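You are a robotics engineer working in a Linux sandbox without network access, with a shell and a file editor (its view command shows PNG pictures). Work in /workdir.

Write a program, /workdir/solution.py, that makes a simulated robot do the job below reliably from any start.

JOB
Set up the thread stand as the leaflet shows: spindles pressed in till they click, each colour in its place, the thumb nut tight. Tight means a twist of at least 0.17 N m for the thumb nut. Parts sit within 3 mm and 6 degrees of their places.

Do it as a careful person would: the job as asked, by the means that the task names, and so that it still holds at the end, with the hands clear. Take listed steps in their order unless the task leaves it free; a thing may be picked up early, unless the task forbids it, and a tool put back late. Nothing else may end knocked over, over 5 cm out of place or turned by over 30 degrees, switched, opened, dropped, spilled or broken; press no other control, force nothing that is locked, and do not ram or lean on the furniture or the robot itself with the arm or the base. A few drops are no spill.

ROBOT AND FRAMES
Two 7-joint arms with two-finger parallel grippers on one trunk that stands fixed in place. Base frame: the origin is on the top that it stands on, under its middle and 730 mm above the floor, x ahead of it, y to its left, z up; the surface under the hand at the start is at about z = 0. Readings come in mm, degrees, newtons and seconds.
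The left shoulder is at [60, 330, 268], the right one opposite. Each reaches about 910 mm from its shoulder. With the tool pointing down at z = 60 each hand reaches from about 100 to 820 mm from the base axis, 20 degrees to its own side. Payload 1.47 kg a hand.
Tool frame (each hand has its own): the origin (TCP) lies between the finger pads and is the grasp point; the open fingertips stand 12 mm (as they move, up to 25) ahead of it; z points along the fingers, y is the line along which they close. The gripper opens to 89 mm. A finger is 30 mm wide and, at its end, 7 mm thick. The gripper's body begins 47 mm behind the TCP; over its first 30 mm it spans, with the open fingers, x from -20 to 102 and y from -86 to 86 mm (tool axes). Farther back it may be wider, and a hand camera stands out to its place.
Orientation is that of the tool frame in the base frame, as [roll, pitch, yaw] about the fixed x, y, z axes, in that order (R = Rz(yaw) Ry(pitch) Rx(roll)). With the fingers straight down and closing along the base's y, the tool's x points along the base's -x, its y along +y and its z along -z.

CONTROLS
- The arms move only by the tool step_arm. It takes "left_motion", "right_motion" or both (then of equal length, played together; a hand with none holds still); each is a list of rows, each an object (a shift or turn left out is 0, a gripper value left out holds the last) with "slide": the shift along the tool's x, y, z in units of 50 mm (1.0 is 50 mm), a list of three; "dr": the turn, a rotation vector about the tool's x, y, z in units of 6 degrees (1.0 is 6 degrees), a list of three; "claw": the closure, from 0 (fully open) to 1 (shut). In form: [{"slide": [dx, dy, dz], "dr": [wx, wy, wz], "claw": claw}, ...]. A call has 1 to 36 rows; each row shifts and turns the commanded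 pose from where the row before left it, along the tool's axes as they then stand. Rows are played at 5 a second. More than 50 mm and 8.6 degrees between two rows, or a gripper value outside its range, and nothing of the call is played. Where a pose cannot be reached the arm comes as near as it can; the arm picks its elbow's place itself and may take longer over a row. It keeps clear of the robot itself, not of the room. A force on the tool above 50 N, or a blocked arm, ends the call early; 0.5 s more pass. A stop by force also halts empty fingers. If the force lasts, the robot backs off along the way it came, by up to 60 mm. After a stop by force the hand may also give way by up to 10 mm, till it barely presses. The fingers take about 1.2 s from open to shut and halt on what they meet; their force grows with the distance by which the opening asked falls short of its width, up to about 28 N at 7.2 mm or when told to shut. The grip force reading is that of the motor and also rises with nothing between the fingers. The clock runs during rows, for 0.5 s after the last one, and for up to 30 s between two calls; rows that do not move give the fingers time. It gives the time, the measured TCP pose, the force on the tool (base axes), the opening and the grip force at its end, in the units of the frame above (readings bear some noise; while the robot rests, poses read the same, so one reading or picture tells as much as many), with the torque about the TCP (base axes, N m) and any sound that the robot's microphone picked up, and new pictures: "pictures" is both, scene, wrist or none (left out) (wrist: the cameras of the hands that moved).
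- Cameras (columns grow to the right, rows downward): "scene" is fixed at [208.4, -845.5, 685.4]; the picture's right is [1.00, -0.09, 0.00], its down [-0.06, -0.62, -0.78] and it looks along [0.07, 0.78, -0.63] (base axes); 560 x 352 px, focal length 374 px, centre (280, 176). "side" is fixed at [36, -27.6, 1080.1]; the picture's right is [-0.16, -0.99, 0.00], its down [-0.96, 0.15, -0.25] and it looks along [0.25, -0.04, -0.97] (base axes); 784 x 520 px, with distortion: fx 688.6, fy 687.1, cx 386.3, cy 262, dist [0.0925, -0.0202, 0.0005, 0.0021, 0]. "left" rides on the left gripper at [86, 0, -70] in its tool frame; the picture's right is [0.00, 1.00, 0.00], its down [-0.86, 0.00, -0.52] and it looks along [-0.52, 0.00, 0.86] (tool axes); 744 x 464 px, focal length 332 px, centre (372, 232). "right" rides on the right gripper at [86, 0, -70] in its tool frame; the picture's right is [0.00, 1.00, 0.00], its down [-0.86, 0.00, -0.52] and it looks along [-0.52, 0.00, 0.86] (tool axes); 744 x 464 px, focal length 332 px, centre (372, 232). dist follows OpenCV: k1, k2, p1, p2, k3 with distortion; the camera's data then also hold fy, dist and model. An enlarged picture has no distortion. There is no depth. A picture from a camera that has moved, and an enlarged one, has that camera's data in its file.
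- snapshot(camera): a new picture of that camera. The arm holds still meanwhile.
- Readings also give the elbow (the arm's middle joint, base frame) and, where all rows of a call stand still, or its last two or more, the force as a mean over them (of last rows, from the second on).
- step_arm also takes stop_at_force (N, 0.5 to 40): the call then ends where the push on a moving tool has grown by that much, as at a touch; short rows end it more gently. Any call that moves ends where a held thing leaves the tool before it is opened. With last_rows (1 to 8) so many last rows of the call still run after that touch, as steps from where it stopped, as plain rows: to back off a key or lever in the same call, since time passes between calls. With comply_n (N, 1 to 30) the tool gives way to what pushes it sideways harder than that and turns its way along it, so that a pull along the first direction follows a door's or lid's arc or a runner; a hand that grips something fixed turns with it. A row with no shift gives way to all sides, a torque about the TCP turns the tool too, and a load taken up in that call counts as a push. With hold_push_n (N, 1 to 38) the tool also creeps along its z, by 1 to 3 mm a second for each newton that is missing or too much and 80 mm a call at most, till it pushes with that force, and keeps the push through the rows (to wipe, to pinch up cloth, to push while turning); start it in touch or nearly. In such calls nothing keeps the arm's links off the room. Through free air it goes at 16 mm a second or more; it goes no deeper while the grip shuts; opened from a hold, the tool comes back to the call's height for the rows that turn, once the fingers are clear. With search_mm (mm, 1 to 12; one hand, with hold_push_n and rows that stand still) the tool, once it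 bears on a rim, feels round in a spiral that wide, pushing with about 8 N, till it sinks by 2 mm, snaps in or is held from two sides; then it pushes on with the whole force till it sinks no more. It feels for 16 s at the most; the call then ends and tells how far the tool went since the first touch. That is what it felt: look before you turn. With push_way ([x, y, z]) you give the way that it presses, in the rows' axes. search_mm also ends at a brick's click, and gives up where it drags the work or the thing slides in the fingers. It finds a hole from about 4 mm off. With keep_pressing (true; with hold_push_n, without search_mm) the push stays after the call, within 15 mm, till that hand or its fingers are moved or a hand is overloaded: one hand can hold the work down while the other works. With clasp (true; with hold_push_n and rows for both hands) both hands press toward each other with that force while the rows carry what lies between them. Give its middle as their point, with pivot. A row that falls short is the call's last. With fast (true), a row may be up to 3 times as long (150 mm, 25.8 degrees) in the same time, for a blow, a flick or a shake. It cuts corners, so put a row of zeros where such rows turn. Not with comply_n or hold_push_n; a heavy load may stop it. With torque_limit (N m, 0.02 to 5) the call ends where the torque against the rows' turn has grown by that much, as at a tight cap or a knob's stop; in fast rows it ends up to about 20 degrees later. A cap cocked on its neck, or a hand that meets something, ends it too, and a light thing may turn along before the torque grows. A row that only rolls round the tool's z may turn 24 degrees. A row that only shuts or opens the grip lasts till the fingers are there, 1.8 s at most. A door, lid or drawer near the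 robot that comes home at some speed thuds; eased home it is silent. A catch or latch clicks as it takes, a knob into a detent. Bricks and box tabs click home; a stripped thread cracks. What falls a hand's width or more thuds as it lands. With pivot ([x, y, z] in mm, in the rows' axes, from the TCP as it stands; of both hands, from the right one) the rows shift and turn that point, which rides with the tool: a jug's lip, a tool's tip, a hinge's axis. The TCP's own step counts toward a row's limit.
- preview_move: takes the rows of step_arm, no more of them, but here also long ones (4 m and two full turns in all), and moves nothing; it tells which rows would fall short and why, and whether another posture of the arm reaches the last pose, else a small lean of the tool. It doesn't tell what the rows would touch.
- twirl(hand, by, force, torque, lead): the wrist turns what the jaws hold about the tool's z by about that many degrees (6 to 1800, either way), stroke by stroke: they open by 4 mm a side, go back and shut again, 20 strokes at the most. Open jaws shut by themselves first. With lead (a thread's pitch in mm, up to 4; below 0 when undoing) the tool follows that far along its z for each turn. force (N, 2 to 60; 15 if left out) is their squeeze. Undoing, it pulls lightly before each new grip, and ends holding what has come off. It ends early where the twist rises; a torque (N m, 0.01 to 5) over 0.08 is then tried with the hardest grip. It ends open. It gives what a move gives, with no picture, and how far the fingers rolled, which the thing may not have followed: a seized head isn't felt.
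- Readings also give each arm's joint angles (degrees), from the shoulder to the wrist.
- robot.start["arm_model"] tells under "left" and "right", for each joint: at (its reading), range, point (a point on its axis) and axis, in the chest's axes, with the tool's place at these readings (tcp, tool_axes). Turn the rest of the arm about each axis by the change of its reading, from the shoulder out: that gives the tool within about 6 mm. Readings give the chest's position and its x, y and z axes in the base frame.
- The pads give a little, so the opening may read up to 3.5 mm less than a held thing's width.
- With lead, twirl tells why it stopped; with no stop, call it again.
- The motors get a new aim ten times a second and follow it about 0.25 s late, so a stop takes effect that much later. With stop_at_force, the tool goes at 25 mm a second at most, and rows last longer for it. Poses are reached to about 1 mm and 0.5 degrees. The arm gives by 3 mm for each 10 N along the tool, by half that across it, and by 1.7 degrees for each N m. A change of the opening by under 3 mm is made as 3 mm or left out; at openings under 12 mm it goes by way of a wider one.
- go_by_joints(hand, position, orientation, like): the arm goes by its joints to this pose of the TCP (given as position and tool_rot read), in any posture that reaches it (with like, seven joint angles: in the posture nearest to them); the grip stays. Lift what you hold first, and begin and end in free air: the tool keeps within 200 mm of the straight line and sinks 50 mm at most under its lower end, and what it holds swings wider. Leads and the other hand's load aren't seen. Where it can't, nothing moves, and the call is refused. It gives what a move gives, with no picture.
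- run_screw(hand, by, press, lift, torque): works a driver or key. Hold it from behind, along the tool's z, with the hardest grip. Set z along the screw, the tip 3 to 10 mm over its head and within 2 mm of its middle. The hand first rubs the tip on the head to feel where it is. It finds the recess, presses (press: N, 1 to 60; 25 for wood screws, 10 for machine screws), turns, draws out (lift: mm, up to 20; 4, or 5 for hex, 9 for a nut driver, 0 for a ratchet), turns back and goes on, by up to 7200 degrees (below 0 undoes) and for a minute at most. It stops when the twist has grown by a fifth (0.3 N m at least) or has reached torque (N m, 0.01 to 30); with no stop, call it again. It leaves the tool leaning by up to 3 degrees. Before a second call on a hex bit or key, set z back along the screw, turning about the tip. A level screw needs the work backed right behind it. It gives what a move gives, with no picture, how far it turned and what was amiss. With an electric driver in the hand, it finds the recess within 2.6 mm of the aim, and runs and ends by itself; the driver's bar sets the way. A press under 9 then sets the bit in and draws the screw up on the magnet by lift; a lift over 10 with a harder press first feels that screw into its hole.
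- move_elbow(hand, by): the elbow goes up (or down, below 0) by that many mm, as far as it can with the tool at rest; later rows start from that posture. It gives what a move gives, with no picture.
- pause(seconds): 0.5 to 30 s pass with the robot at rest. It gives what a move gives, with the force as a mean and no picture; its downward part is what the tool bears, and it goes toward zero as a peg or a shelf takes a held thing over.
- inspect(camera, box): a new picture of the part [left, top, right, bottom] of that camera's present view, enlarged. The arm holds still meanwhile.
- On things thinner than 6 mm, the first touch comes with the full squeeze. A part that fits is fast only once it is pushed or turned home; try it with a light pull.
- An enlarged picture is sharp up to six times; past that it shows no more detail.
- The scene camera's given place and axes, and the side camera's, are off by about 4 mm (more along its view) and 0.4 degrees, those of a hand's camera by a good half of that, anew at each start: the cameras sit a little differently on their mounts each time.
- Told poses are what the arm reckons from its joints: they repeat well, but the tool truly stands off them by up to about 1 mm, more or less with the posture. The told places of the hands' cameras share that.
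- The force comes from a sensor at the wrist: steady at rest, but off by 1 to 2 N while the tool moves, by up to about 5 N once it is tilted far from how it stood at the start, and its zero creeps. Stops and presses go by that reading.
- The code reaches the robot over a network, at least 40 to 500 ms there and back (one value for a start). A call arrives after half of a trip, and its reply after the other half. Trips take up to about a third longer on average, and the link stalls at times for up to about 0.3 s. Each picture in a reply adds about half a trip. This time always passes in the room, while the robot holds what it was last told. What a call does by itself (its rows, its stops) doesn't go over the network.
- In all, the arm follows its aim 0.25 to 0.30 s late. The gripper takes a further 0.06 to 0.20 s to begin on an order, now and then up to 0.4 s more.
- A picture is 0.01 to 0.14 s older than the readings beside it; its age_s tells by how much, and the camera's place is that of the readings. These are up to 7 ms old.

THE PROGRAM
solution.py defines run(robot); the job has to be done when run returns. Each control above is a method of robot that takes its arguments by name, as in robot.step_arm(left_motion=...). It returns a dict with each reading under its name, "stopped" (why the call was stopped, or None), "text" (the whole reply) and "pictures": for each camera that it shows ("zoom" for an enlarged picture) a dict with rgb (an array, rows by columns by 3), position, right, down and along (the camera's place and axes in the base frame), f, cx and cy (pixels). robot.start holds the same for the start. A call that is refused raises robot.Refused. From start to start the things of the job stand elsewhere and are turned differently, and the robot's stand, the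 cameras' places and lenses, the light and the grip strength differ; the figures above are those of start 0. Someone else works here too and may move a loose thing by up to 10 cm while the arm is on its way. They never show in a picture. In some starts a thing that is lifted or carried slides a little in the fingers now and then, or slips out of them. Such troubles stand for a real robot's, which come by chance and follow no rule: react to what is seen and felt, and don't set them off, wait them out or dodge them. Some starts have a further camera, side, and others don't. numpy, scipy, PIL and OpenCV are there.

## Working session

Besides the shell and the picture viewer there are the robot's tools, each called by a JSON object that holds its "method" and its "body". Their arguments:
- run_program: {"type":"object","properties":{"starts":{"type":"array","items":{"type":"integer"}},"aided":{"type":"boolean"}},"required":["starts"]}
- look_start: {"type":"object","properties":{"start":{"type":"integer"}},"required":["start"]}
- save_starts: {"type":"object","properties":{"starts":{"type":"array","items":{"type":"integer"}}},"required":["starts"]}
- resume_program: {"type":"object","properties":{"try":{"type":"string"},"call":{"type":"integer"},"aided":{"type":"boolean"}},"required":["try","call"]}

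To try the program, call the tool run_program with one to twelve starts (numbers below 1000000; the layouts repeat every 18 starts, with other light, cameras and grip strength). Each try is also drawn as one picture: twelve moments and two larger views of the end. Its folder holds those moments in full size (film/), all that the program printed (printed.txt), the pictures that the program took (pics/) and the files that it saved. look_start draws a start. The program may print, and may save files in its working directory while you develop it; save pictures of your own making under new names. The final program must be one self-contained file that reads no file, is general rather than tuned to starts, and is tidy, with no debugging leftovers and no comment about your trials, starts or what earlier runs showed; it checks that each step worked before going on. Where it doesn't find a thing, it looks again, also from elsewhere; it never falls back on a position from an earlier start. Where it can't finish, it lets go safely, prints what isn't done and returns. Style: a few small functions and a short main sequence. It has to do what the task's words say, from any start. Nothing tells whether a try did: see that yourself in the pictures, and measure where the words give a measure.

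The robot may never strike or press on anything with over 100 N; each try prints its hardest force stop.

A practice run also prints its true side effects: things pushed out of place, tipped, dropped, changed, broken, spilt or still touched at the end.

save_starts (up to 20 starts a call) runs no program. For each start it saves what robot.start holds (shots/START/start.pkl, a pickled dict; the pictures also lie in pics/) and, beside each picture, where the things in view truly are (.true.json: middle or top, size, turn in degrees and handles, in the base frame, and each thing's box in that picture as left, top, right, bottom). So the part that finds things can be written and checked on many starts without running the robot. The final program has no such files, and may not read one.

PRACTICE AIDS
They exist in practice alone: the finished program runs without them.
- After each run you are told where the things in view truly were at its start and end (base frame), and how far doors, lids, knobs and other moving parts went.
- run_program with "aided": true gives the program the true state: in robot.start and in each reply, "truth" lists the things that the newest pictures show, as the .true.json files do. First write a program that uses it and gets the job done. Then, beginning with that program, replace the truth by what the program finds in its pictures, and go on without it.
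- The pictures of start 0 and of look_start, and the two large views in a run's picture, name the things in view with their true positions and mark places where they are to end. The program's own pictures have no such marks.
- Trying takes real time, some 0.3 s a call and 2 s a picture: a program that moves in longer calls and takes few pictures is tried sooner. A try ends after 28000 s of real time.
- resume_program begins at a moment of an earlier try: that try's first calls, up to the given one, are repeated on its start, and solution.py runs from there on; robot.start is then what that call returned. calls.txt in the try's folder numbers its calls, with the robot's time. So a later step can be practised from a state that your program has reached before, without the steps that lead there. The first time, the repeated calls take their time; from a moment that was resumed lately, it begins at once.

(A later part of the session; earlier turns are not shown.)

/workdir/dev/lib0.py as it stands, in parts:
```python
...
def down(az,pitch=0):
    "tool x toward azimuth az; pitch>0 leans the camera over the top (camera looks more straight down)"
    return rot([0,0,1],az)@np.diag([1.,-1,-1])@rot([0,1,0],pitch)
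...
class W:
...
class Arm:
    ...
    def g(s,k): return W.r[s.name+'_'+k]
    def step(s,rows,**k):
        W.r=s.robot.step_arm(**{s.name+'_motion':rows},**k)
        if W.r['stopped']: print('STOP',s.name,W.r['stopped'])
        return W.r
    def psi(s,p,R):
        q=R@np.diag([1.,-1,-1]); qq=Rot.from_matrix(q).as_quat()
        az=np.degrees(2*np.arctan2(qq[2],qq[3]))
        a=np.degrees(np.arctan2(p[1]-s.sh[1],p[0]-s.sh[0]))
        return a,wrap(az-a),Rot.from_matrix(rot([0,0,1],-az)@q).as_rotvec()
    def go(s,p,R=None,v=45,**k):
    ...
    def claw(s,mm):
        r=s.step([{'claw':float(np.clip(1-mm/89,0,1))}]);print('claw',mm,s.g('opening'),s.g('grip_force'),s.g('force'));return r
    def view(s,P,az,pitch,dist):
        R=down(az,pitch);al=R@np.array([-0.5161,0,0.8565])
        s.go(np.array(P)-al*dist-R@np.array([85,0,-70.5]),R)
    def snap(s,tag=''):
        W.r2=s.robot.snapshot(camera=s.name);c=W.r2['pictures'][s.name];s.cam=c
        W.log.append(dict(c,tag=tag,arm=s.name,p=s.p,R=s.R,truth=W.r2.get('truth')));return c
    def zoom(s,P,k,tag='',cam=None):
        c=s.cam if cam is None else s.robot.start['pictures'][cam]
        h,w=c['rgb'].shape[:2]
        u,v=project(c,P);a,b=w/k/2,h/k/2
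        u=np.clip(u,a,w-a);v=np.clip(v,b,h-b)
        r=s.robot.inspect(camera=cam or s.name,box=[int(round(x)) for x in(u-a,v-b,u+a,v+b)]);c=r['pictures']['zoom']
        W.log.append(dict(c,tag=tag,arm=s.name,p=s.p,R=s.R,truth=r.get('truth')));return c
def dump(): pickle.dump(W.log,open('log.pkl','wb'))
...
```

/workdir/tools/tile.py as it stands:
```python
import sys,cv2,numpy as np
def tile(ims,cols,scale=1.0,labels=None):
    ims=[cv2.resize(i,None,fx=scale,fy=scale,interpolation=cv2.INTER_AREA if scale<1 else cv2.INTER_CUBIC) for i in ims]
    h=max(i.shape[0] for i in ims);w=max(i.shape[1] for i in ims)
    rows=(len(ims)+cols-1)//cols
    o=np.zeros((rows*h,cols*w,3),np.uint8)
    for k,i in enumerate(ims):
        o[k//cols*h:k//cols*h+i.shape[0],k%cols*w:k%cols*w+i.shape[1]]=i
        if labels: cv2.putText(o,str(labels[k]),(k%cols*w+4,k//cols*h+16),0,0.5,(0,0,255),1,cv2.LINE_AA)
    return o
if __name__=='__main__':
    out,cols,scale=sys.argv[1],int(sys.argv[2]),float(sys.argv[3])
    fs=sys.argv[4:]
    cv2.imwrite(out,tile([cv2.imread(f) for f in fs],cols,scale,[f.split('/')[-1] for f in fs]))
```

View /workdir/runs/003_start0/film.png

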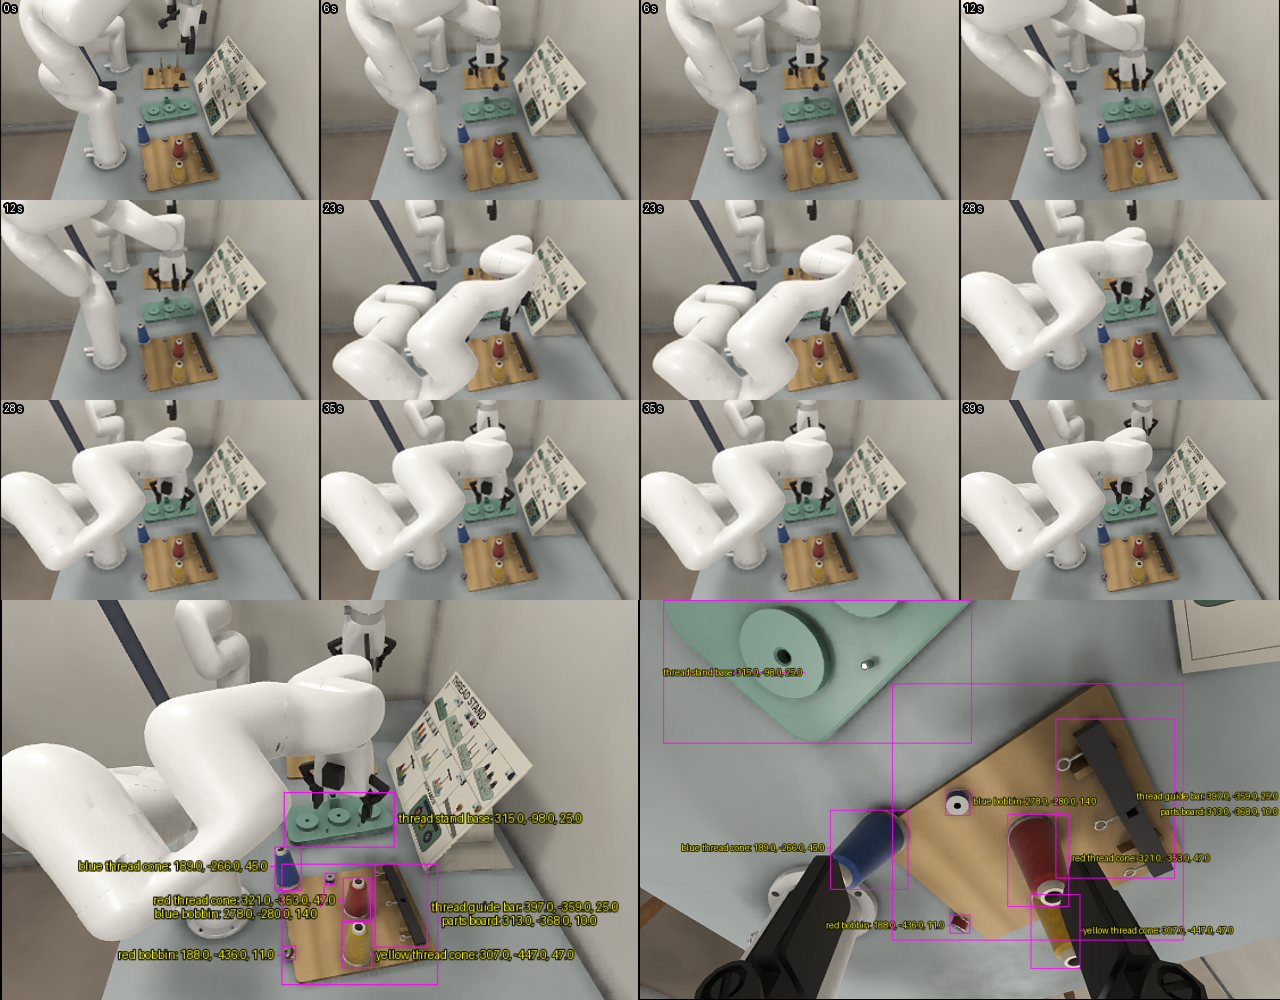

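```bash
cd /workdir && ls runs/003_start0 ; ls runs/003_start0/pics | grep png | tr '\n' ' '; cd runs/003_start0/pics; python3 /workdir/tools/tile.py /workdir/view/a.png 2 1 002*.png 003*.png 006*.png 009*.png
```

```text
calls.txt
film
film.png
log.pkl
pics
printed.txt
solution.py
000_left.png 000_right.png 000_scene.png 000_side.png 002_right.png 003_zoom.png 006_right.png 007_zoom.png 010_right.png 011_zoom.png 013_right.png 014_zoom.png 015_zoom.png 016_zoom.png 019_right.png 020_zoom.png 021_zoom.png 023_right.png 024_zoom.png 025_zoom.png 026_zoom.png 029_left.png 030_zoom.png 031_zoom.png 032_zoom.png 033_zoom.png 036_left.png 037_zoom.png 038_zoom.png 039_zoom.png 040_zoom.png 042_left.png 043_zoom.png 044_zoom.png [ WARN:0@0.050] global loadsave.cpp:275 findDecoder imread_('009*.png'): can't open/read file: check file path/integrity
Traceback (most recent call last):
  File "/workdir/tools/tile.py", line 14, in <module>
    cv2.imwrite(out,tile([cv2.imread(f) for f in fs],cols,scale,[f.split('/')[-1] for f in fs]))
                    ~~~~^^^^^^^^^^^^^^^^^^^^^^^^^^^^^^^^^^^^^^^^^^^^^^^^^^^^^^^^^^^^^^^^^^^^^^^
  File "/workdir/tools/tile.py", line 3, in tile
    ims=[cv2.resize(i,None,fx=scale,fy=scale,interpolation=cv2.INTER_AREA if scale<1 else cv2.INTER_CUBIC) for i in ims]
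         ~~~~~~~~~~^^^^^^^^^^^^^^^^^^^^^^^^^^^^^^^^^^^^^^^^^^^^^^^^^^^^^^^^^^^^^^^^^^^^^^^^^^^^^^^^^^^^^^^
cv2.error: OpenCV(4.12.0) /io/opencv/modules/imgproc/src/resize.cpp:4208: error: (-215:Assertion failed) !ssize.empty() in function 'resize'
```

View /workdir/view/a.png

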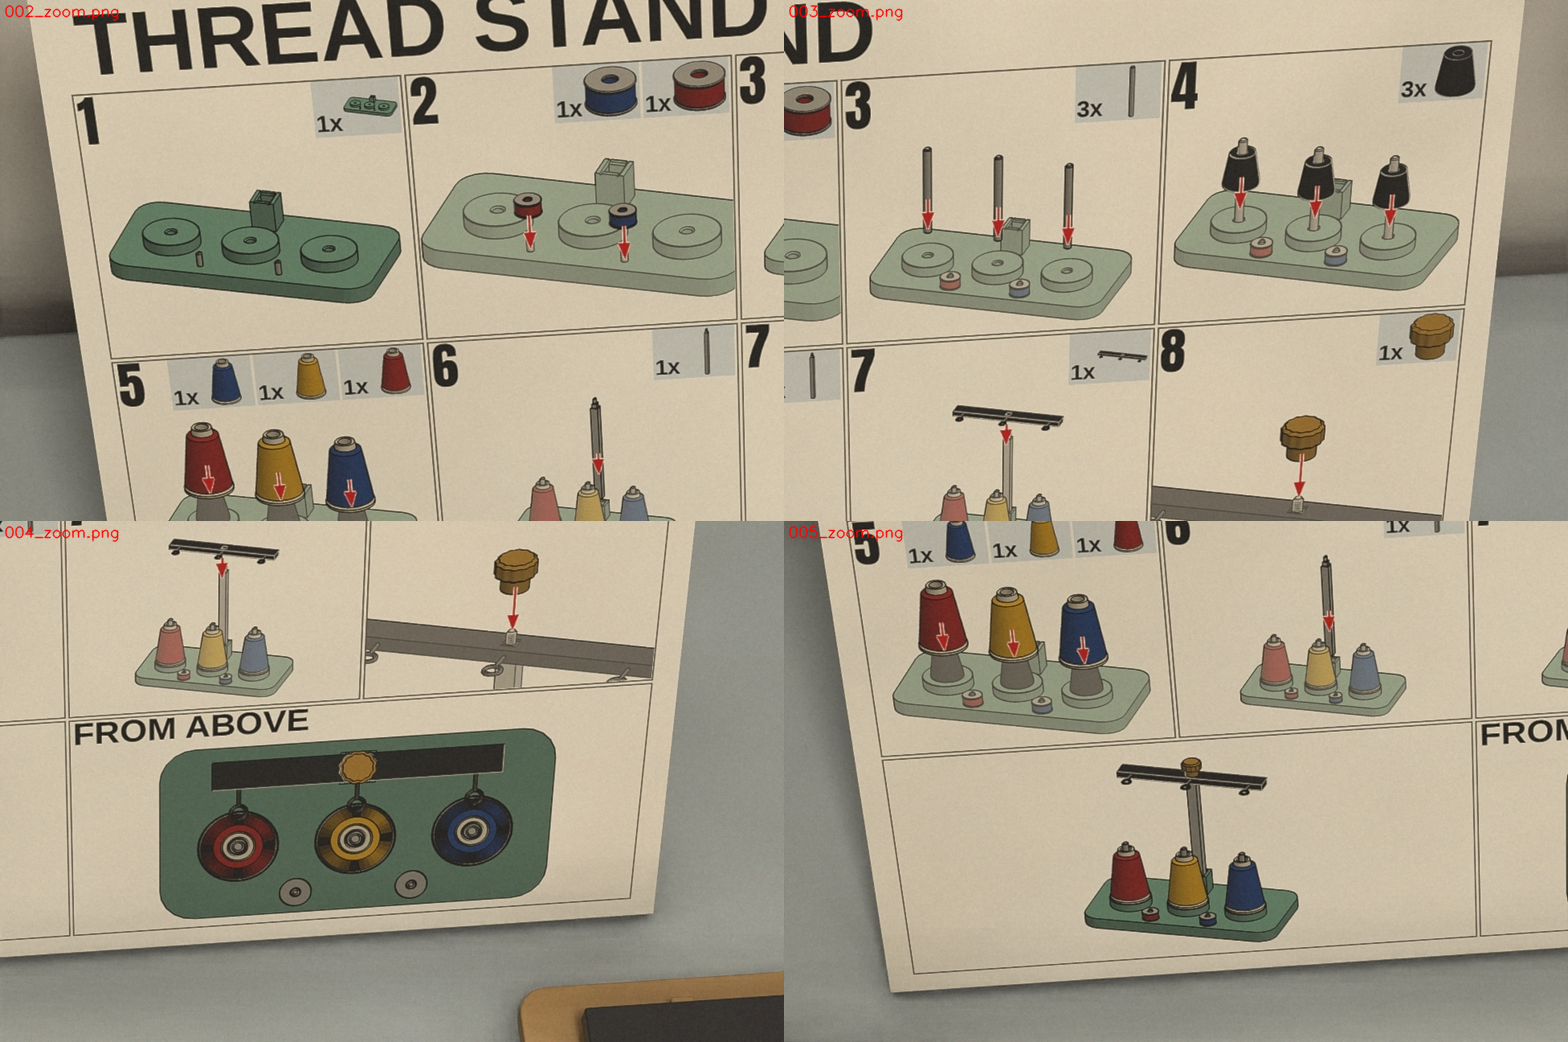

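```bash
cd /workdir/runs/003_start0/pics; python3 /workdir/tools/tile.py /workdir/view/a.png 3 0.85 002*.png 003*.png 007*.png 011*.png 013*.png 014*.png 015*.png 016*.png 020*.png 021*.png 024*.png 025*.png;  python3 /workdir/tools/tile.py /workdir/view/b.png 3 0.85 029*.png 030*.png 031*.png 032*.png 033*.png 036*.png 037*.png 038*.png 039*.png 042*.png 043*.png 044*.png
```

```text
(no output)
```

View /workdir/view/a.png

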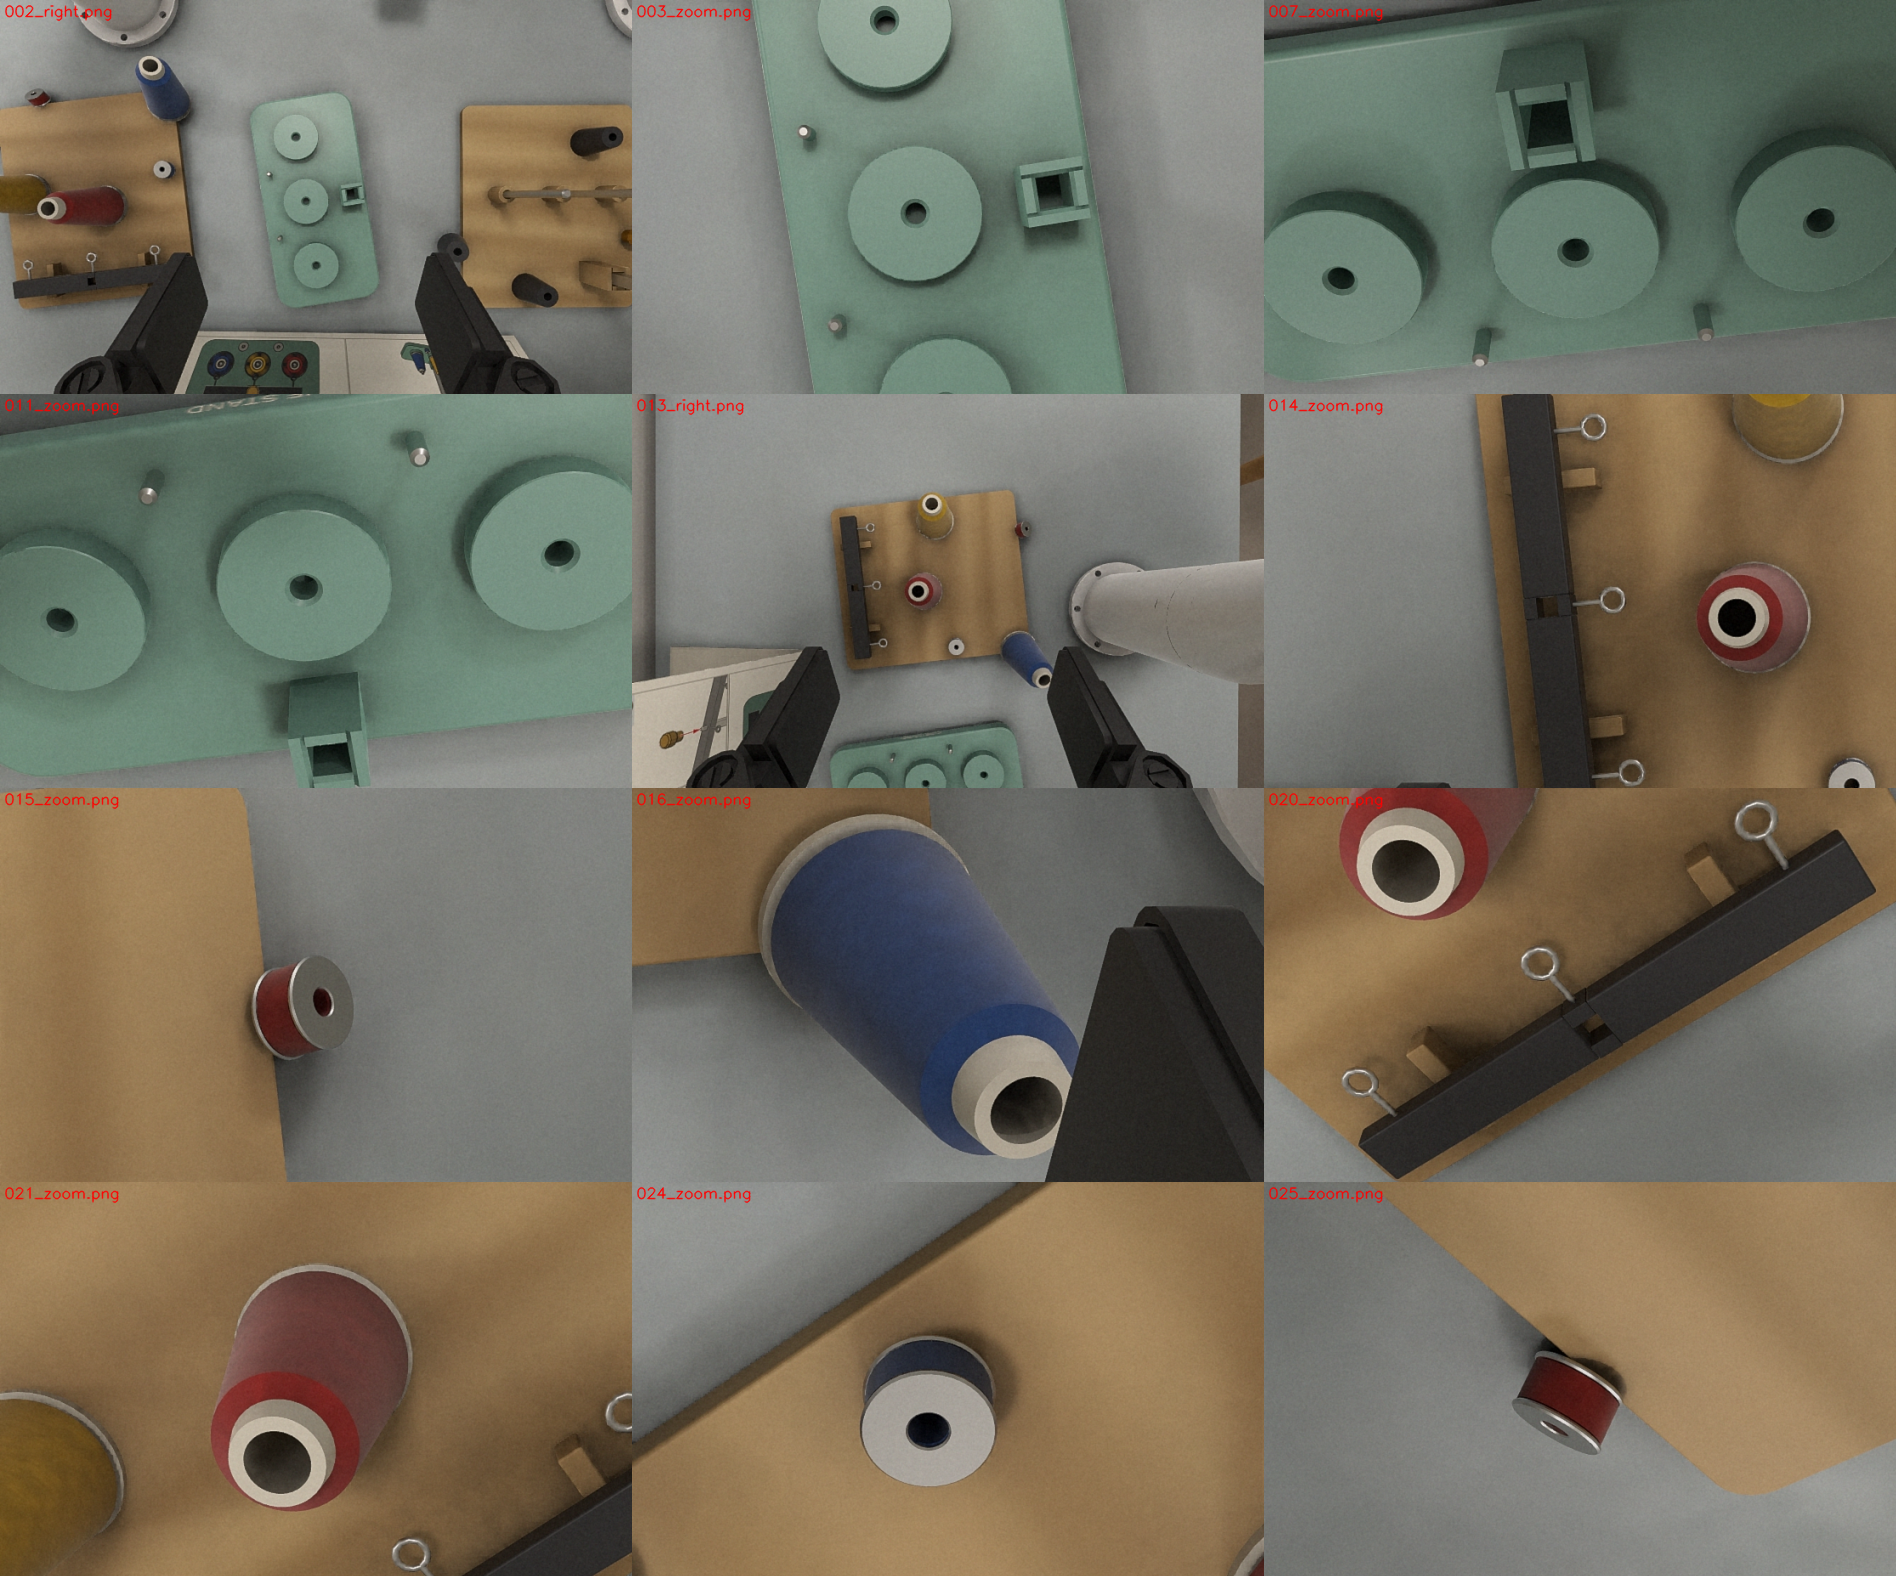

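View /workdir/view/b.png

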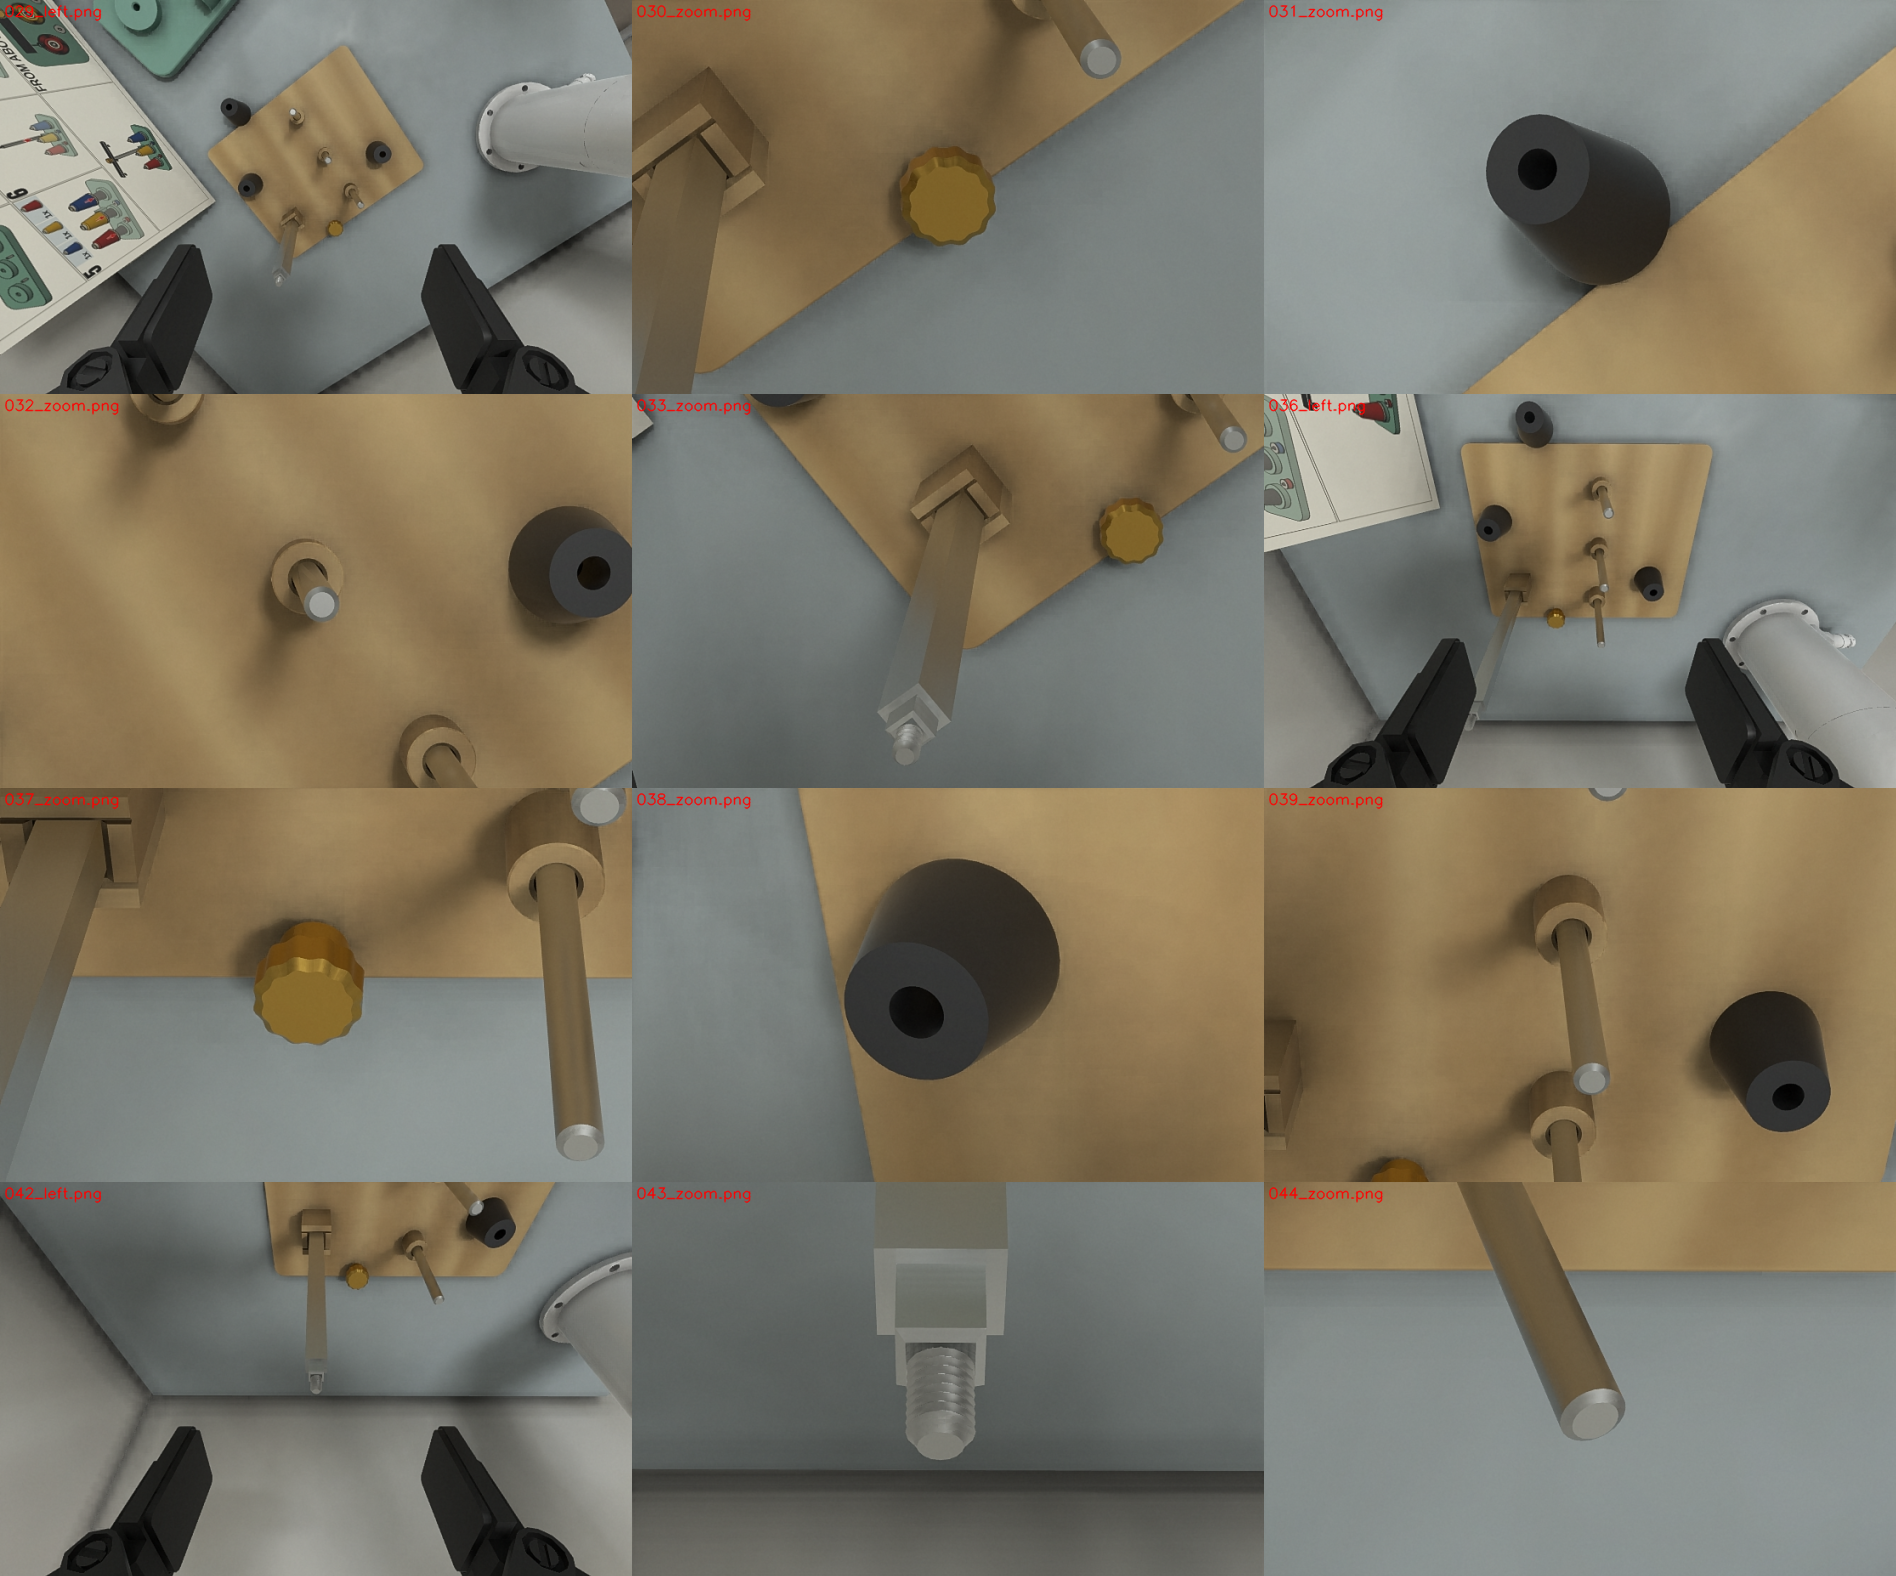

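```bash
cd /workdir && cat >> dev/lib0.py <<'E'
def brief(r,name):
    return ' | '.join(l for l in r['text'].split('\n') if not l.startswith(('chest','left_' if name=='right' else 'right_')))
def gj(a,p,R):
    p=np.array(p,float)
    az,s,_=a.psi(p,R);sg=-1 if a.name=='left' else 1
    like=[sg*az,-10,0,120,0,70,-sg*s]
    t=W.r['time']
    W.r=a.robot.go_by_joints(hand=a.name,position=p.tolist(),orientation=Rot.from_matrix(R).as_euler('xyz',degrees=True).tolist(),like=[float(x) for x in like])
    e=np.degrees(Rot.from_matrix(a.R.T@R).magnitude())
    print(f"{W.r['time']-t:.1f}s",a.name,'gj',p.round(1),'err',(a.p-p).round(1),round(e,1),'F',a.g('force'),'j',np.round(a.g('joint angles')).astype(int),W.r['stopped'])
E
cat > dev/e2.py <<'E'
def run(robot):
    L,R=Arm(robot,'left'),Arm(robot,'right')
    L.view([330,190,10],-90,31,400)
    print(brief(W.r,'left'))
    gj(L,[380,130,420],down(180))
    print(brief(W.r,'left'))
    gj(R,[200,-110,150],down(0))
    for o in (89,60,40,25,12,0):
        R.claw(o)
        R.go([130,-150,32],down(-20))
        R.step([{'slide':[0,0,0.02]}]*25,stop_at_force=3)
        print(brief(W.r,'right'))
        R.step([{'slide':[0,0,-0.4]}]);print(R.p)
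    R.go([130,-150,250])
    gj(R,[380,-300,350],down(-90))
    R.claw(89)
    R.view([380,130,500],-90,-59,400);R.snap('hand');R.zoom([380,130,500],2,'front open')
    L.claw(40);R.zoom([380,130,500],2,'front 40')
    L.claw(8);R.zoom([380,130,500],2,'front 8')
    gj(L,[380,130,420],down(90))
    R.snap('hand');R.zoom([380,130,500],2,'side 8')
    L.claw(40);R.zoom([380,130,500],2,'side 40')
    L.claw(89);R.zoom([380,130,500],2,'side 89')
    dump()
E
cat dev/lib0.py dev/e2.py > solution.py
```

```text
(no output)
```

{"method": "run_program", "body": {"starts": [0], "aided": true}}

```text
start 0: the program ran to its end; ended at 73 s after 44 calls; force stops 0; side effects: none; picture: runs/004_start0/film.png
truly, at the start (base frame, mm): thread stand base middle [315.0, -98.0, 25.0], turned 9.0 degrees; cone holder middle [374.0, 68.0, 21.0], turned -92.0 degrees; red thread cone middle [321.0, -353.0, 47.0], turned 18.0 degrees; cone holder middle [424.0, 161.0, 25.0], turned 49.0 degrees; yellow thread cone middle [307.0, -447.0, 47.0], turned -84.0 degrees; cone holder middle [247.0, 234.0, 25.0], turned -112.0 degrees; blue thread cone middle [189.0, -266.0, 45.0], turned -175.0 degrees; red bobbin middle [188.0, -436.0, 11.0], turned 166.0 degrees; blue bobbin middle [278.0, -280.0, 14.0], turned 57.0 degrees; mast middle [405.0, 240.0, 107.0], turned -90.0 degrees; thread guide bar middle [397.0, -359.0, 25.0], turned -84.0 degrees; spindle middle [310.0, 255.0, 58.0], turned -90.0 degrees; spindle middle [310.0, 190.0, 58.0], turned -90.0 degrees; spindle middle [310.0, 125.0, 58.0], turned -90.0 degrees; thumb nut middle [362.0, 287.0, 19.0], turned -64.0 degrees; leaflet middle [577.0, -63.0, 133.0], turned -91.0 degrees
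truly, at the end (base frame, mm): thread stand base middle [315.0, -98.0, 25.0], turned 9.0 degrees; cone holder middle [374.0, 68.0, 21.0], turned -92.0 degrees; red thread cone middle [321.0, -353.0, 47.0], turned 18.0 degrees; cone holder middle [424.0, 161.0, 25.0], turned 49.0 degrees; yellow thread cone middle [307.0, -447.0, 47.0], turned -84.0 degrees; cone holder middle [247.0, 234.0, 25.0], turned -112.0 degrees; blue thread cone middle [189.0, -266.0, 45.0], turned -175.0 degrees; red bobbin middle [188.0, -436.0, 11.0], turned 166.0 degrees; blue bobbin middle [278.0, -280.0, 14.0], turned 57.0 degrees; mast middle [405.0, 240.0, 107.0], turned -90.0 degrees; thread guide bar middle [397.0, -359.0, 25.0], turned -84.0 degrees; spindle middle [310.0, 255.0, 58.0], turned -90.0 degrees; spindle middle [310.0, 190.0, 58.0], turned -90.0 degrees; spindle middle [310.0, 125.0, 58.0], turned -90.0 degrees; thumb nut middle [362.0, 287.0, 19.0], turned -64.0 degrees; parts board middle [325.0, 190.0, 21.0], turned -90.0 degrees
5]
40s right go [ 130. -150.   32.] err [ 0.2 -0.2  0.3] 0.2 F [0.0, -0.1, 0.2] j [102 -43 -57 180 -58  43 123]
STOP right stopped in row 9 (right hand): the force on the tool changed by as much as was asked; the commanded pose now lies on the row's line, as far along as the tool got
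time: 42.1 | right_position: [130.2, -149.9, 25.1] | right_tool_rot: [180.0, 0.0, -20.2] | right_force: [-0.7, -0.8, 1.6] | right_wrist_torque: [0.06, 0.02, -0.01] | right_opening: 12.0 | right_grip_force: 0.6 | right_joint angles: [104.1, -40.1, -59.9, 180.1, -60.0, 40.1, 124.4] | right_elbow: [145.1, -483.0, 509.1] | right joints allow a turn about the tool's z of: [0.0, -310.0] | hardest press of base, trunk or arm so far: 32 N | stops so far: 1 | stopped in row 9 (right hand): the force on the tool changed by as much as was asked; the commanded pose now lies on the row's line, as far along as the tool got
[ 130.1 -149.7   45.6]
claw 0 0.0 22.4 [0.0, -0.1, -0.2]
45s right go [ 130. -150.   32.] err [ 0.3 -0.6 -0.2] 0.3 F [0.3, -0.4, 0.0] j [102 -43 -57 180 -58  43 123]
STOP right stopped in row 10 (right hand): the force on the tool changed by as much as was asked; the commanded pose now lies on the row's line, as far along as the tool got
time: 47.8 | right_position: [130.2, -150.2, 24.4] | right_tool_rot: [-179.9, 0.0, -19.7] | right_force: [0.3, -0.1, 0.5] | right_wrist_torque: [0.04, 0.04, 0.0] | right_opening: 0.0 | right_grip_force: 22.7 | right_joint angles: [103.9, -39.7, -59.8, 180.2, -60.1, 39.6, 123.9] | right_elbow: [144.0, -481.0, 510.2] | right joints allow a turn about the tool's z of: [0.0, -310.0] | hardest press of base, trunk or arm so far: 32 N | stops so far: 1 | stopped in row 10 (right hand): the force on the tool changed by as much as was asked; the commanded pose now lies on the row's line, as far along as the tool got
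[ 130.1 -150.1   44.7]
50s right go [ 130. -150.  250.] err [ 0.2  1.1 -0.3] 0.1 F [0.0, 0.0, 0.1] j [110 -70 -26 156 -24  92 120]
3.0s right gj [ 380. -300.  350.] err [ 0.1 -0.4  0.4] 0.4 F [-0.3, 0.0, -0.1] j [  4 -30   1 125   0  86  95] None
claw 89 88.8 0.1 [-0.5, 0.1, 0.1]
58s right go [ 380.  -165.8  536. ] err [-0.5  0.3 -0.2] 0.5 F [0.2, -0.3, 0.1] j [ 12 -28 -14 112  52  94  94]
claw 40 39.6 0.0 [-0.6, -0.1, 0.0]
claw 8 7.2 0.0 [-0.6, -0.1, 0.0]
6.4s left gj [380. 130. 420.] err [-0.4  0.2  0.2] 0.3 F [-0.2, 0.1, 0.1] j [ 28 -17   3 102   1  94 121] None
claw 40 40.0 0.0 [-0.1, 0.1, -0.1]
claw 89 88.8 0.1 [-0.1, 0.2, -0.1]
```

```bash
cd /workdir/runs/004_start0; head -28 printed.txt | sed 's/right_//g; s/left_//g; s/stopped in row.*//' | cut -c1-420; cd pics; python3 /workdir/tools/tile.py /workdir/view/a.png 3 0.85 *zoom.png
```

```text
STOP left 
3s left go [330.  226.  305.8] err [  9.2 -21.9  24.2] 38.9 F [-0.2, -0.3, 0.1] j [  46  -32  -26  128    4   87 -103]
time: 2.8 | position: [339.2, 204.1, 330.0] | tool_rot: [179.6, -18.3, -126.7] | force: [-0.2, -0.3, 0.1] | wrist_torque: [0.05, -0.03, -0.01] | opening: 88.8 | grip_force: 0.1 | joint angles: [45.9, -32.5, -25.9, 127.6, 4.2, 86.7, -103.0] | elbow: [-4.8, 430.0, 541.1] | left joints allow a turn about the tool's z of: [160.0, -360.0] | the left forearm leant on something, up to 33 N | hardest press of base, trunk or 
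1.7s left gj [380. 130. 420.] err [ 0.4 -0.4  0.2] 0.1 F [-0.3, -0.1, -0.1] j [  53  -18  -17  102   -5   95 -143] None
time: 4.5 | position: [380.4, 129.6, 420.2] | tool_rot: [180.0, -0.1, 179.9] | force: [-0.3, -0.1, -0.1] | wrist_torque: [0.01, -0.05, 0.0] | opening: 88.8 | grip_force: 0.1 | joint angles: [53.2, -17.5, -16.6, 102.1, -4.9, 94.7, -143.2] | elbow: [48.0, 371.0, 563.1] | the left forearm leant on something, up to 10 N | hardest press of base, trunk or arm so far: 32 N | stops so far: 1
4.2s right gj [ 200. -110.  150.] err [-0.1 -0.1 -0.5] 0.1 F [0.4, 0.0, 0.2] j [ 16 -48  41 162  33  64  30] None
claw 89 88.8 0.0 [0.2, -0.1, 0.1]
13s right go [ 130. -150.   32.] err [-0.3 -0.6 -0.4] 0.1 F [0.4, -0.1, 0.1] j [105 -46 -61 180 -61  46 125]
STOP right 
time: 17.9 | position: [130.4, -150.0, 12.3] | tool_rot: [-180.0, 0.0, -19.8] | force: [0.1, 0.1, 1.1] | wrist_torque: [0.02, 0.02, -0.01] | opening: 88.8 | grip_force: 0.1 | joint angles: [108.9, -35.1, -66.6, 179.3, -65.7, 35.5, 127.5] | elbow: [155.0, -458.1, 520.0] | right joints allow a turn about the tool's z of: [50.0, -310.0] | hardest press of base, trunk or arm so far: 32 N | stops so far: 1 | 
[ 131.  -150.1   32.2]
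claw 60 60.0 0.1 [0.4, 0.0, 0.1]
21s right go [ 130. -150.   32.] err [-0.5 -0.4  0.2] 0.2 F [0.2, -0.2, 0.1] j [104 -45 -60 180 -60  45 124]
STOP right 
time: 24.6 | position: [129.6, -149.5, 20.9] | tool_rot: [-180.0, 0.0, -20.3] | force: [-0.2, 0.0, 0.7] | wrist_torque: [0.02, 0.0, -0.01] | opening: 60.0 | grip_force: 0.1 | joint angles: [106.2, -39.1, -62.8, 179.7, -62.5, 39.3, 126.1] | elbow: [151.1, -477.1, 510.0] | right joints allow a turn about the tool's z of: [10.0, -310.0] | hardest press of base, trunk or arm so far: 32 N | stops so far: 1 | 
[ 129.1 -149.8   41. ]
claw 40 40.0 0.0 [-0.1, -0.3, -0.2]
28s right go [ 130. -150.   32.] err [ 0.3 -0.2  0. ] 0.3 F [0.2, -0.5, -0.1] j [104 -44 -59 180 -59  44 124]
STOP right 
time: 30.5 | position: [130.5, -150.2, 24.0] | tool_rot: [180.0, 0.0, -19.7] | force: [0.0, 0.0, 0.5] | wrist_torque: [0.0, 0.01, 0.0] | opening: 40.0 | grip_force: 0.1 | joint angles: [105.1, -40.7, -61.6, 180.0, -61.5, 40.7, 124.8] | elbow: [149.1, -483.9, 507.1] | right joints allow a turn about the tool's z of: [0.0, -310.0] | hardest press of base, trunk or arm so far: 32 N | stops so far: 1 | 
[ 130.5 -150.7   43.8]
claw 25 24.8 0.0 [0.2, 0.1, 0.1]
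34s right go [ 130. -150.   32.] err [-0.3 -0.2  0.2] 0.2 F [-0.1, -0.5, 0.1] j [103 -44 -58 180 -59  44 124]
STOP right 
time: 36.5 | position: [129.5, -149.7, 25.1] | tool_rot: [180.0, 0.0, -20.2] | force: [-0.2, -0.1, 1.2] | wrist_torque: [0.04, 0.03, -0.01] | opening: 24.8 | grip_force: 0.0 | joint angles: [104.2, -40.3, -60.0, 180.1, -60.2, 40.2, 124.7] | elbow: [145.8, -482.9, 509.0] | right joints allow a turn about the tool's z of: [0.0, -310.0] | hardest press of base, trunk or arm so far: 32 N | stops so far: 1 | 
[ 129.5 -150.    45.1]
claw 12 12.0 0.1 [0.0, -0.1, -0.5]
40s right go [ 130. -150.   32.] err [ 0.2 -0.2  0.3] 0.2 F [0.0, -0.1, 0.2] j [102 -43 -57 180 -58  43 123]
```

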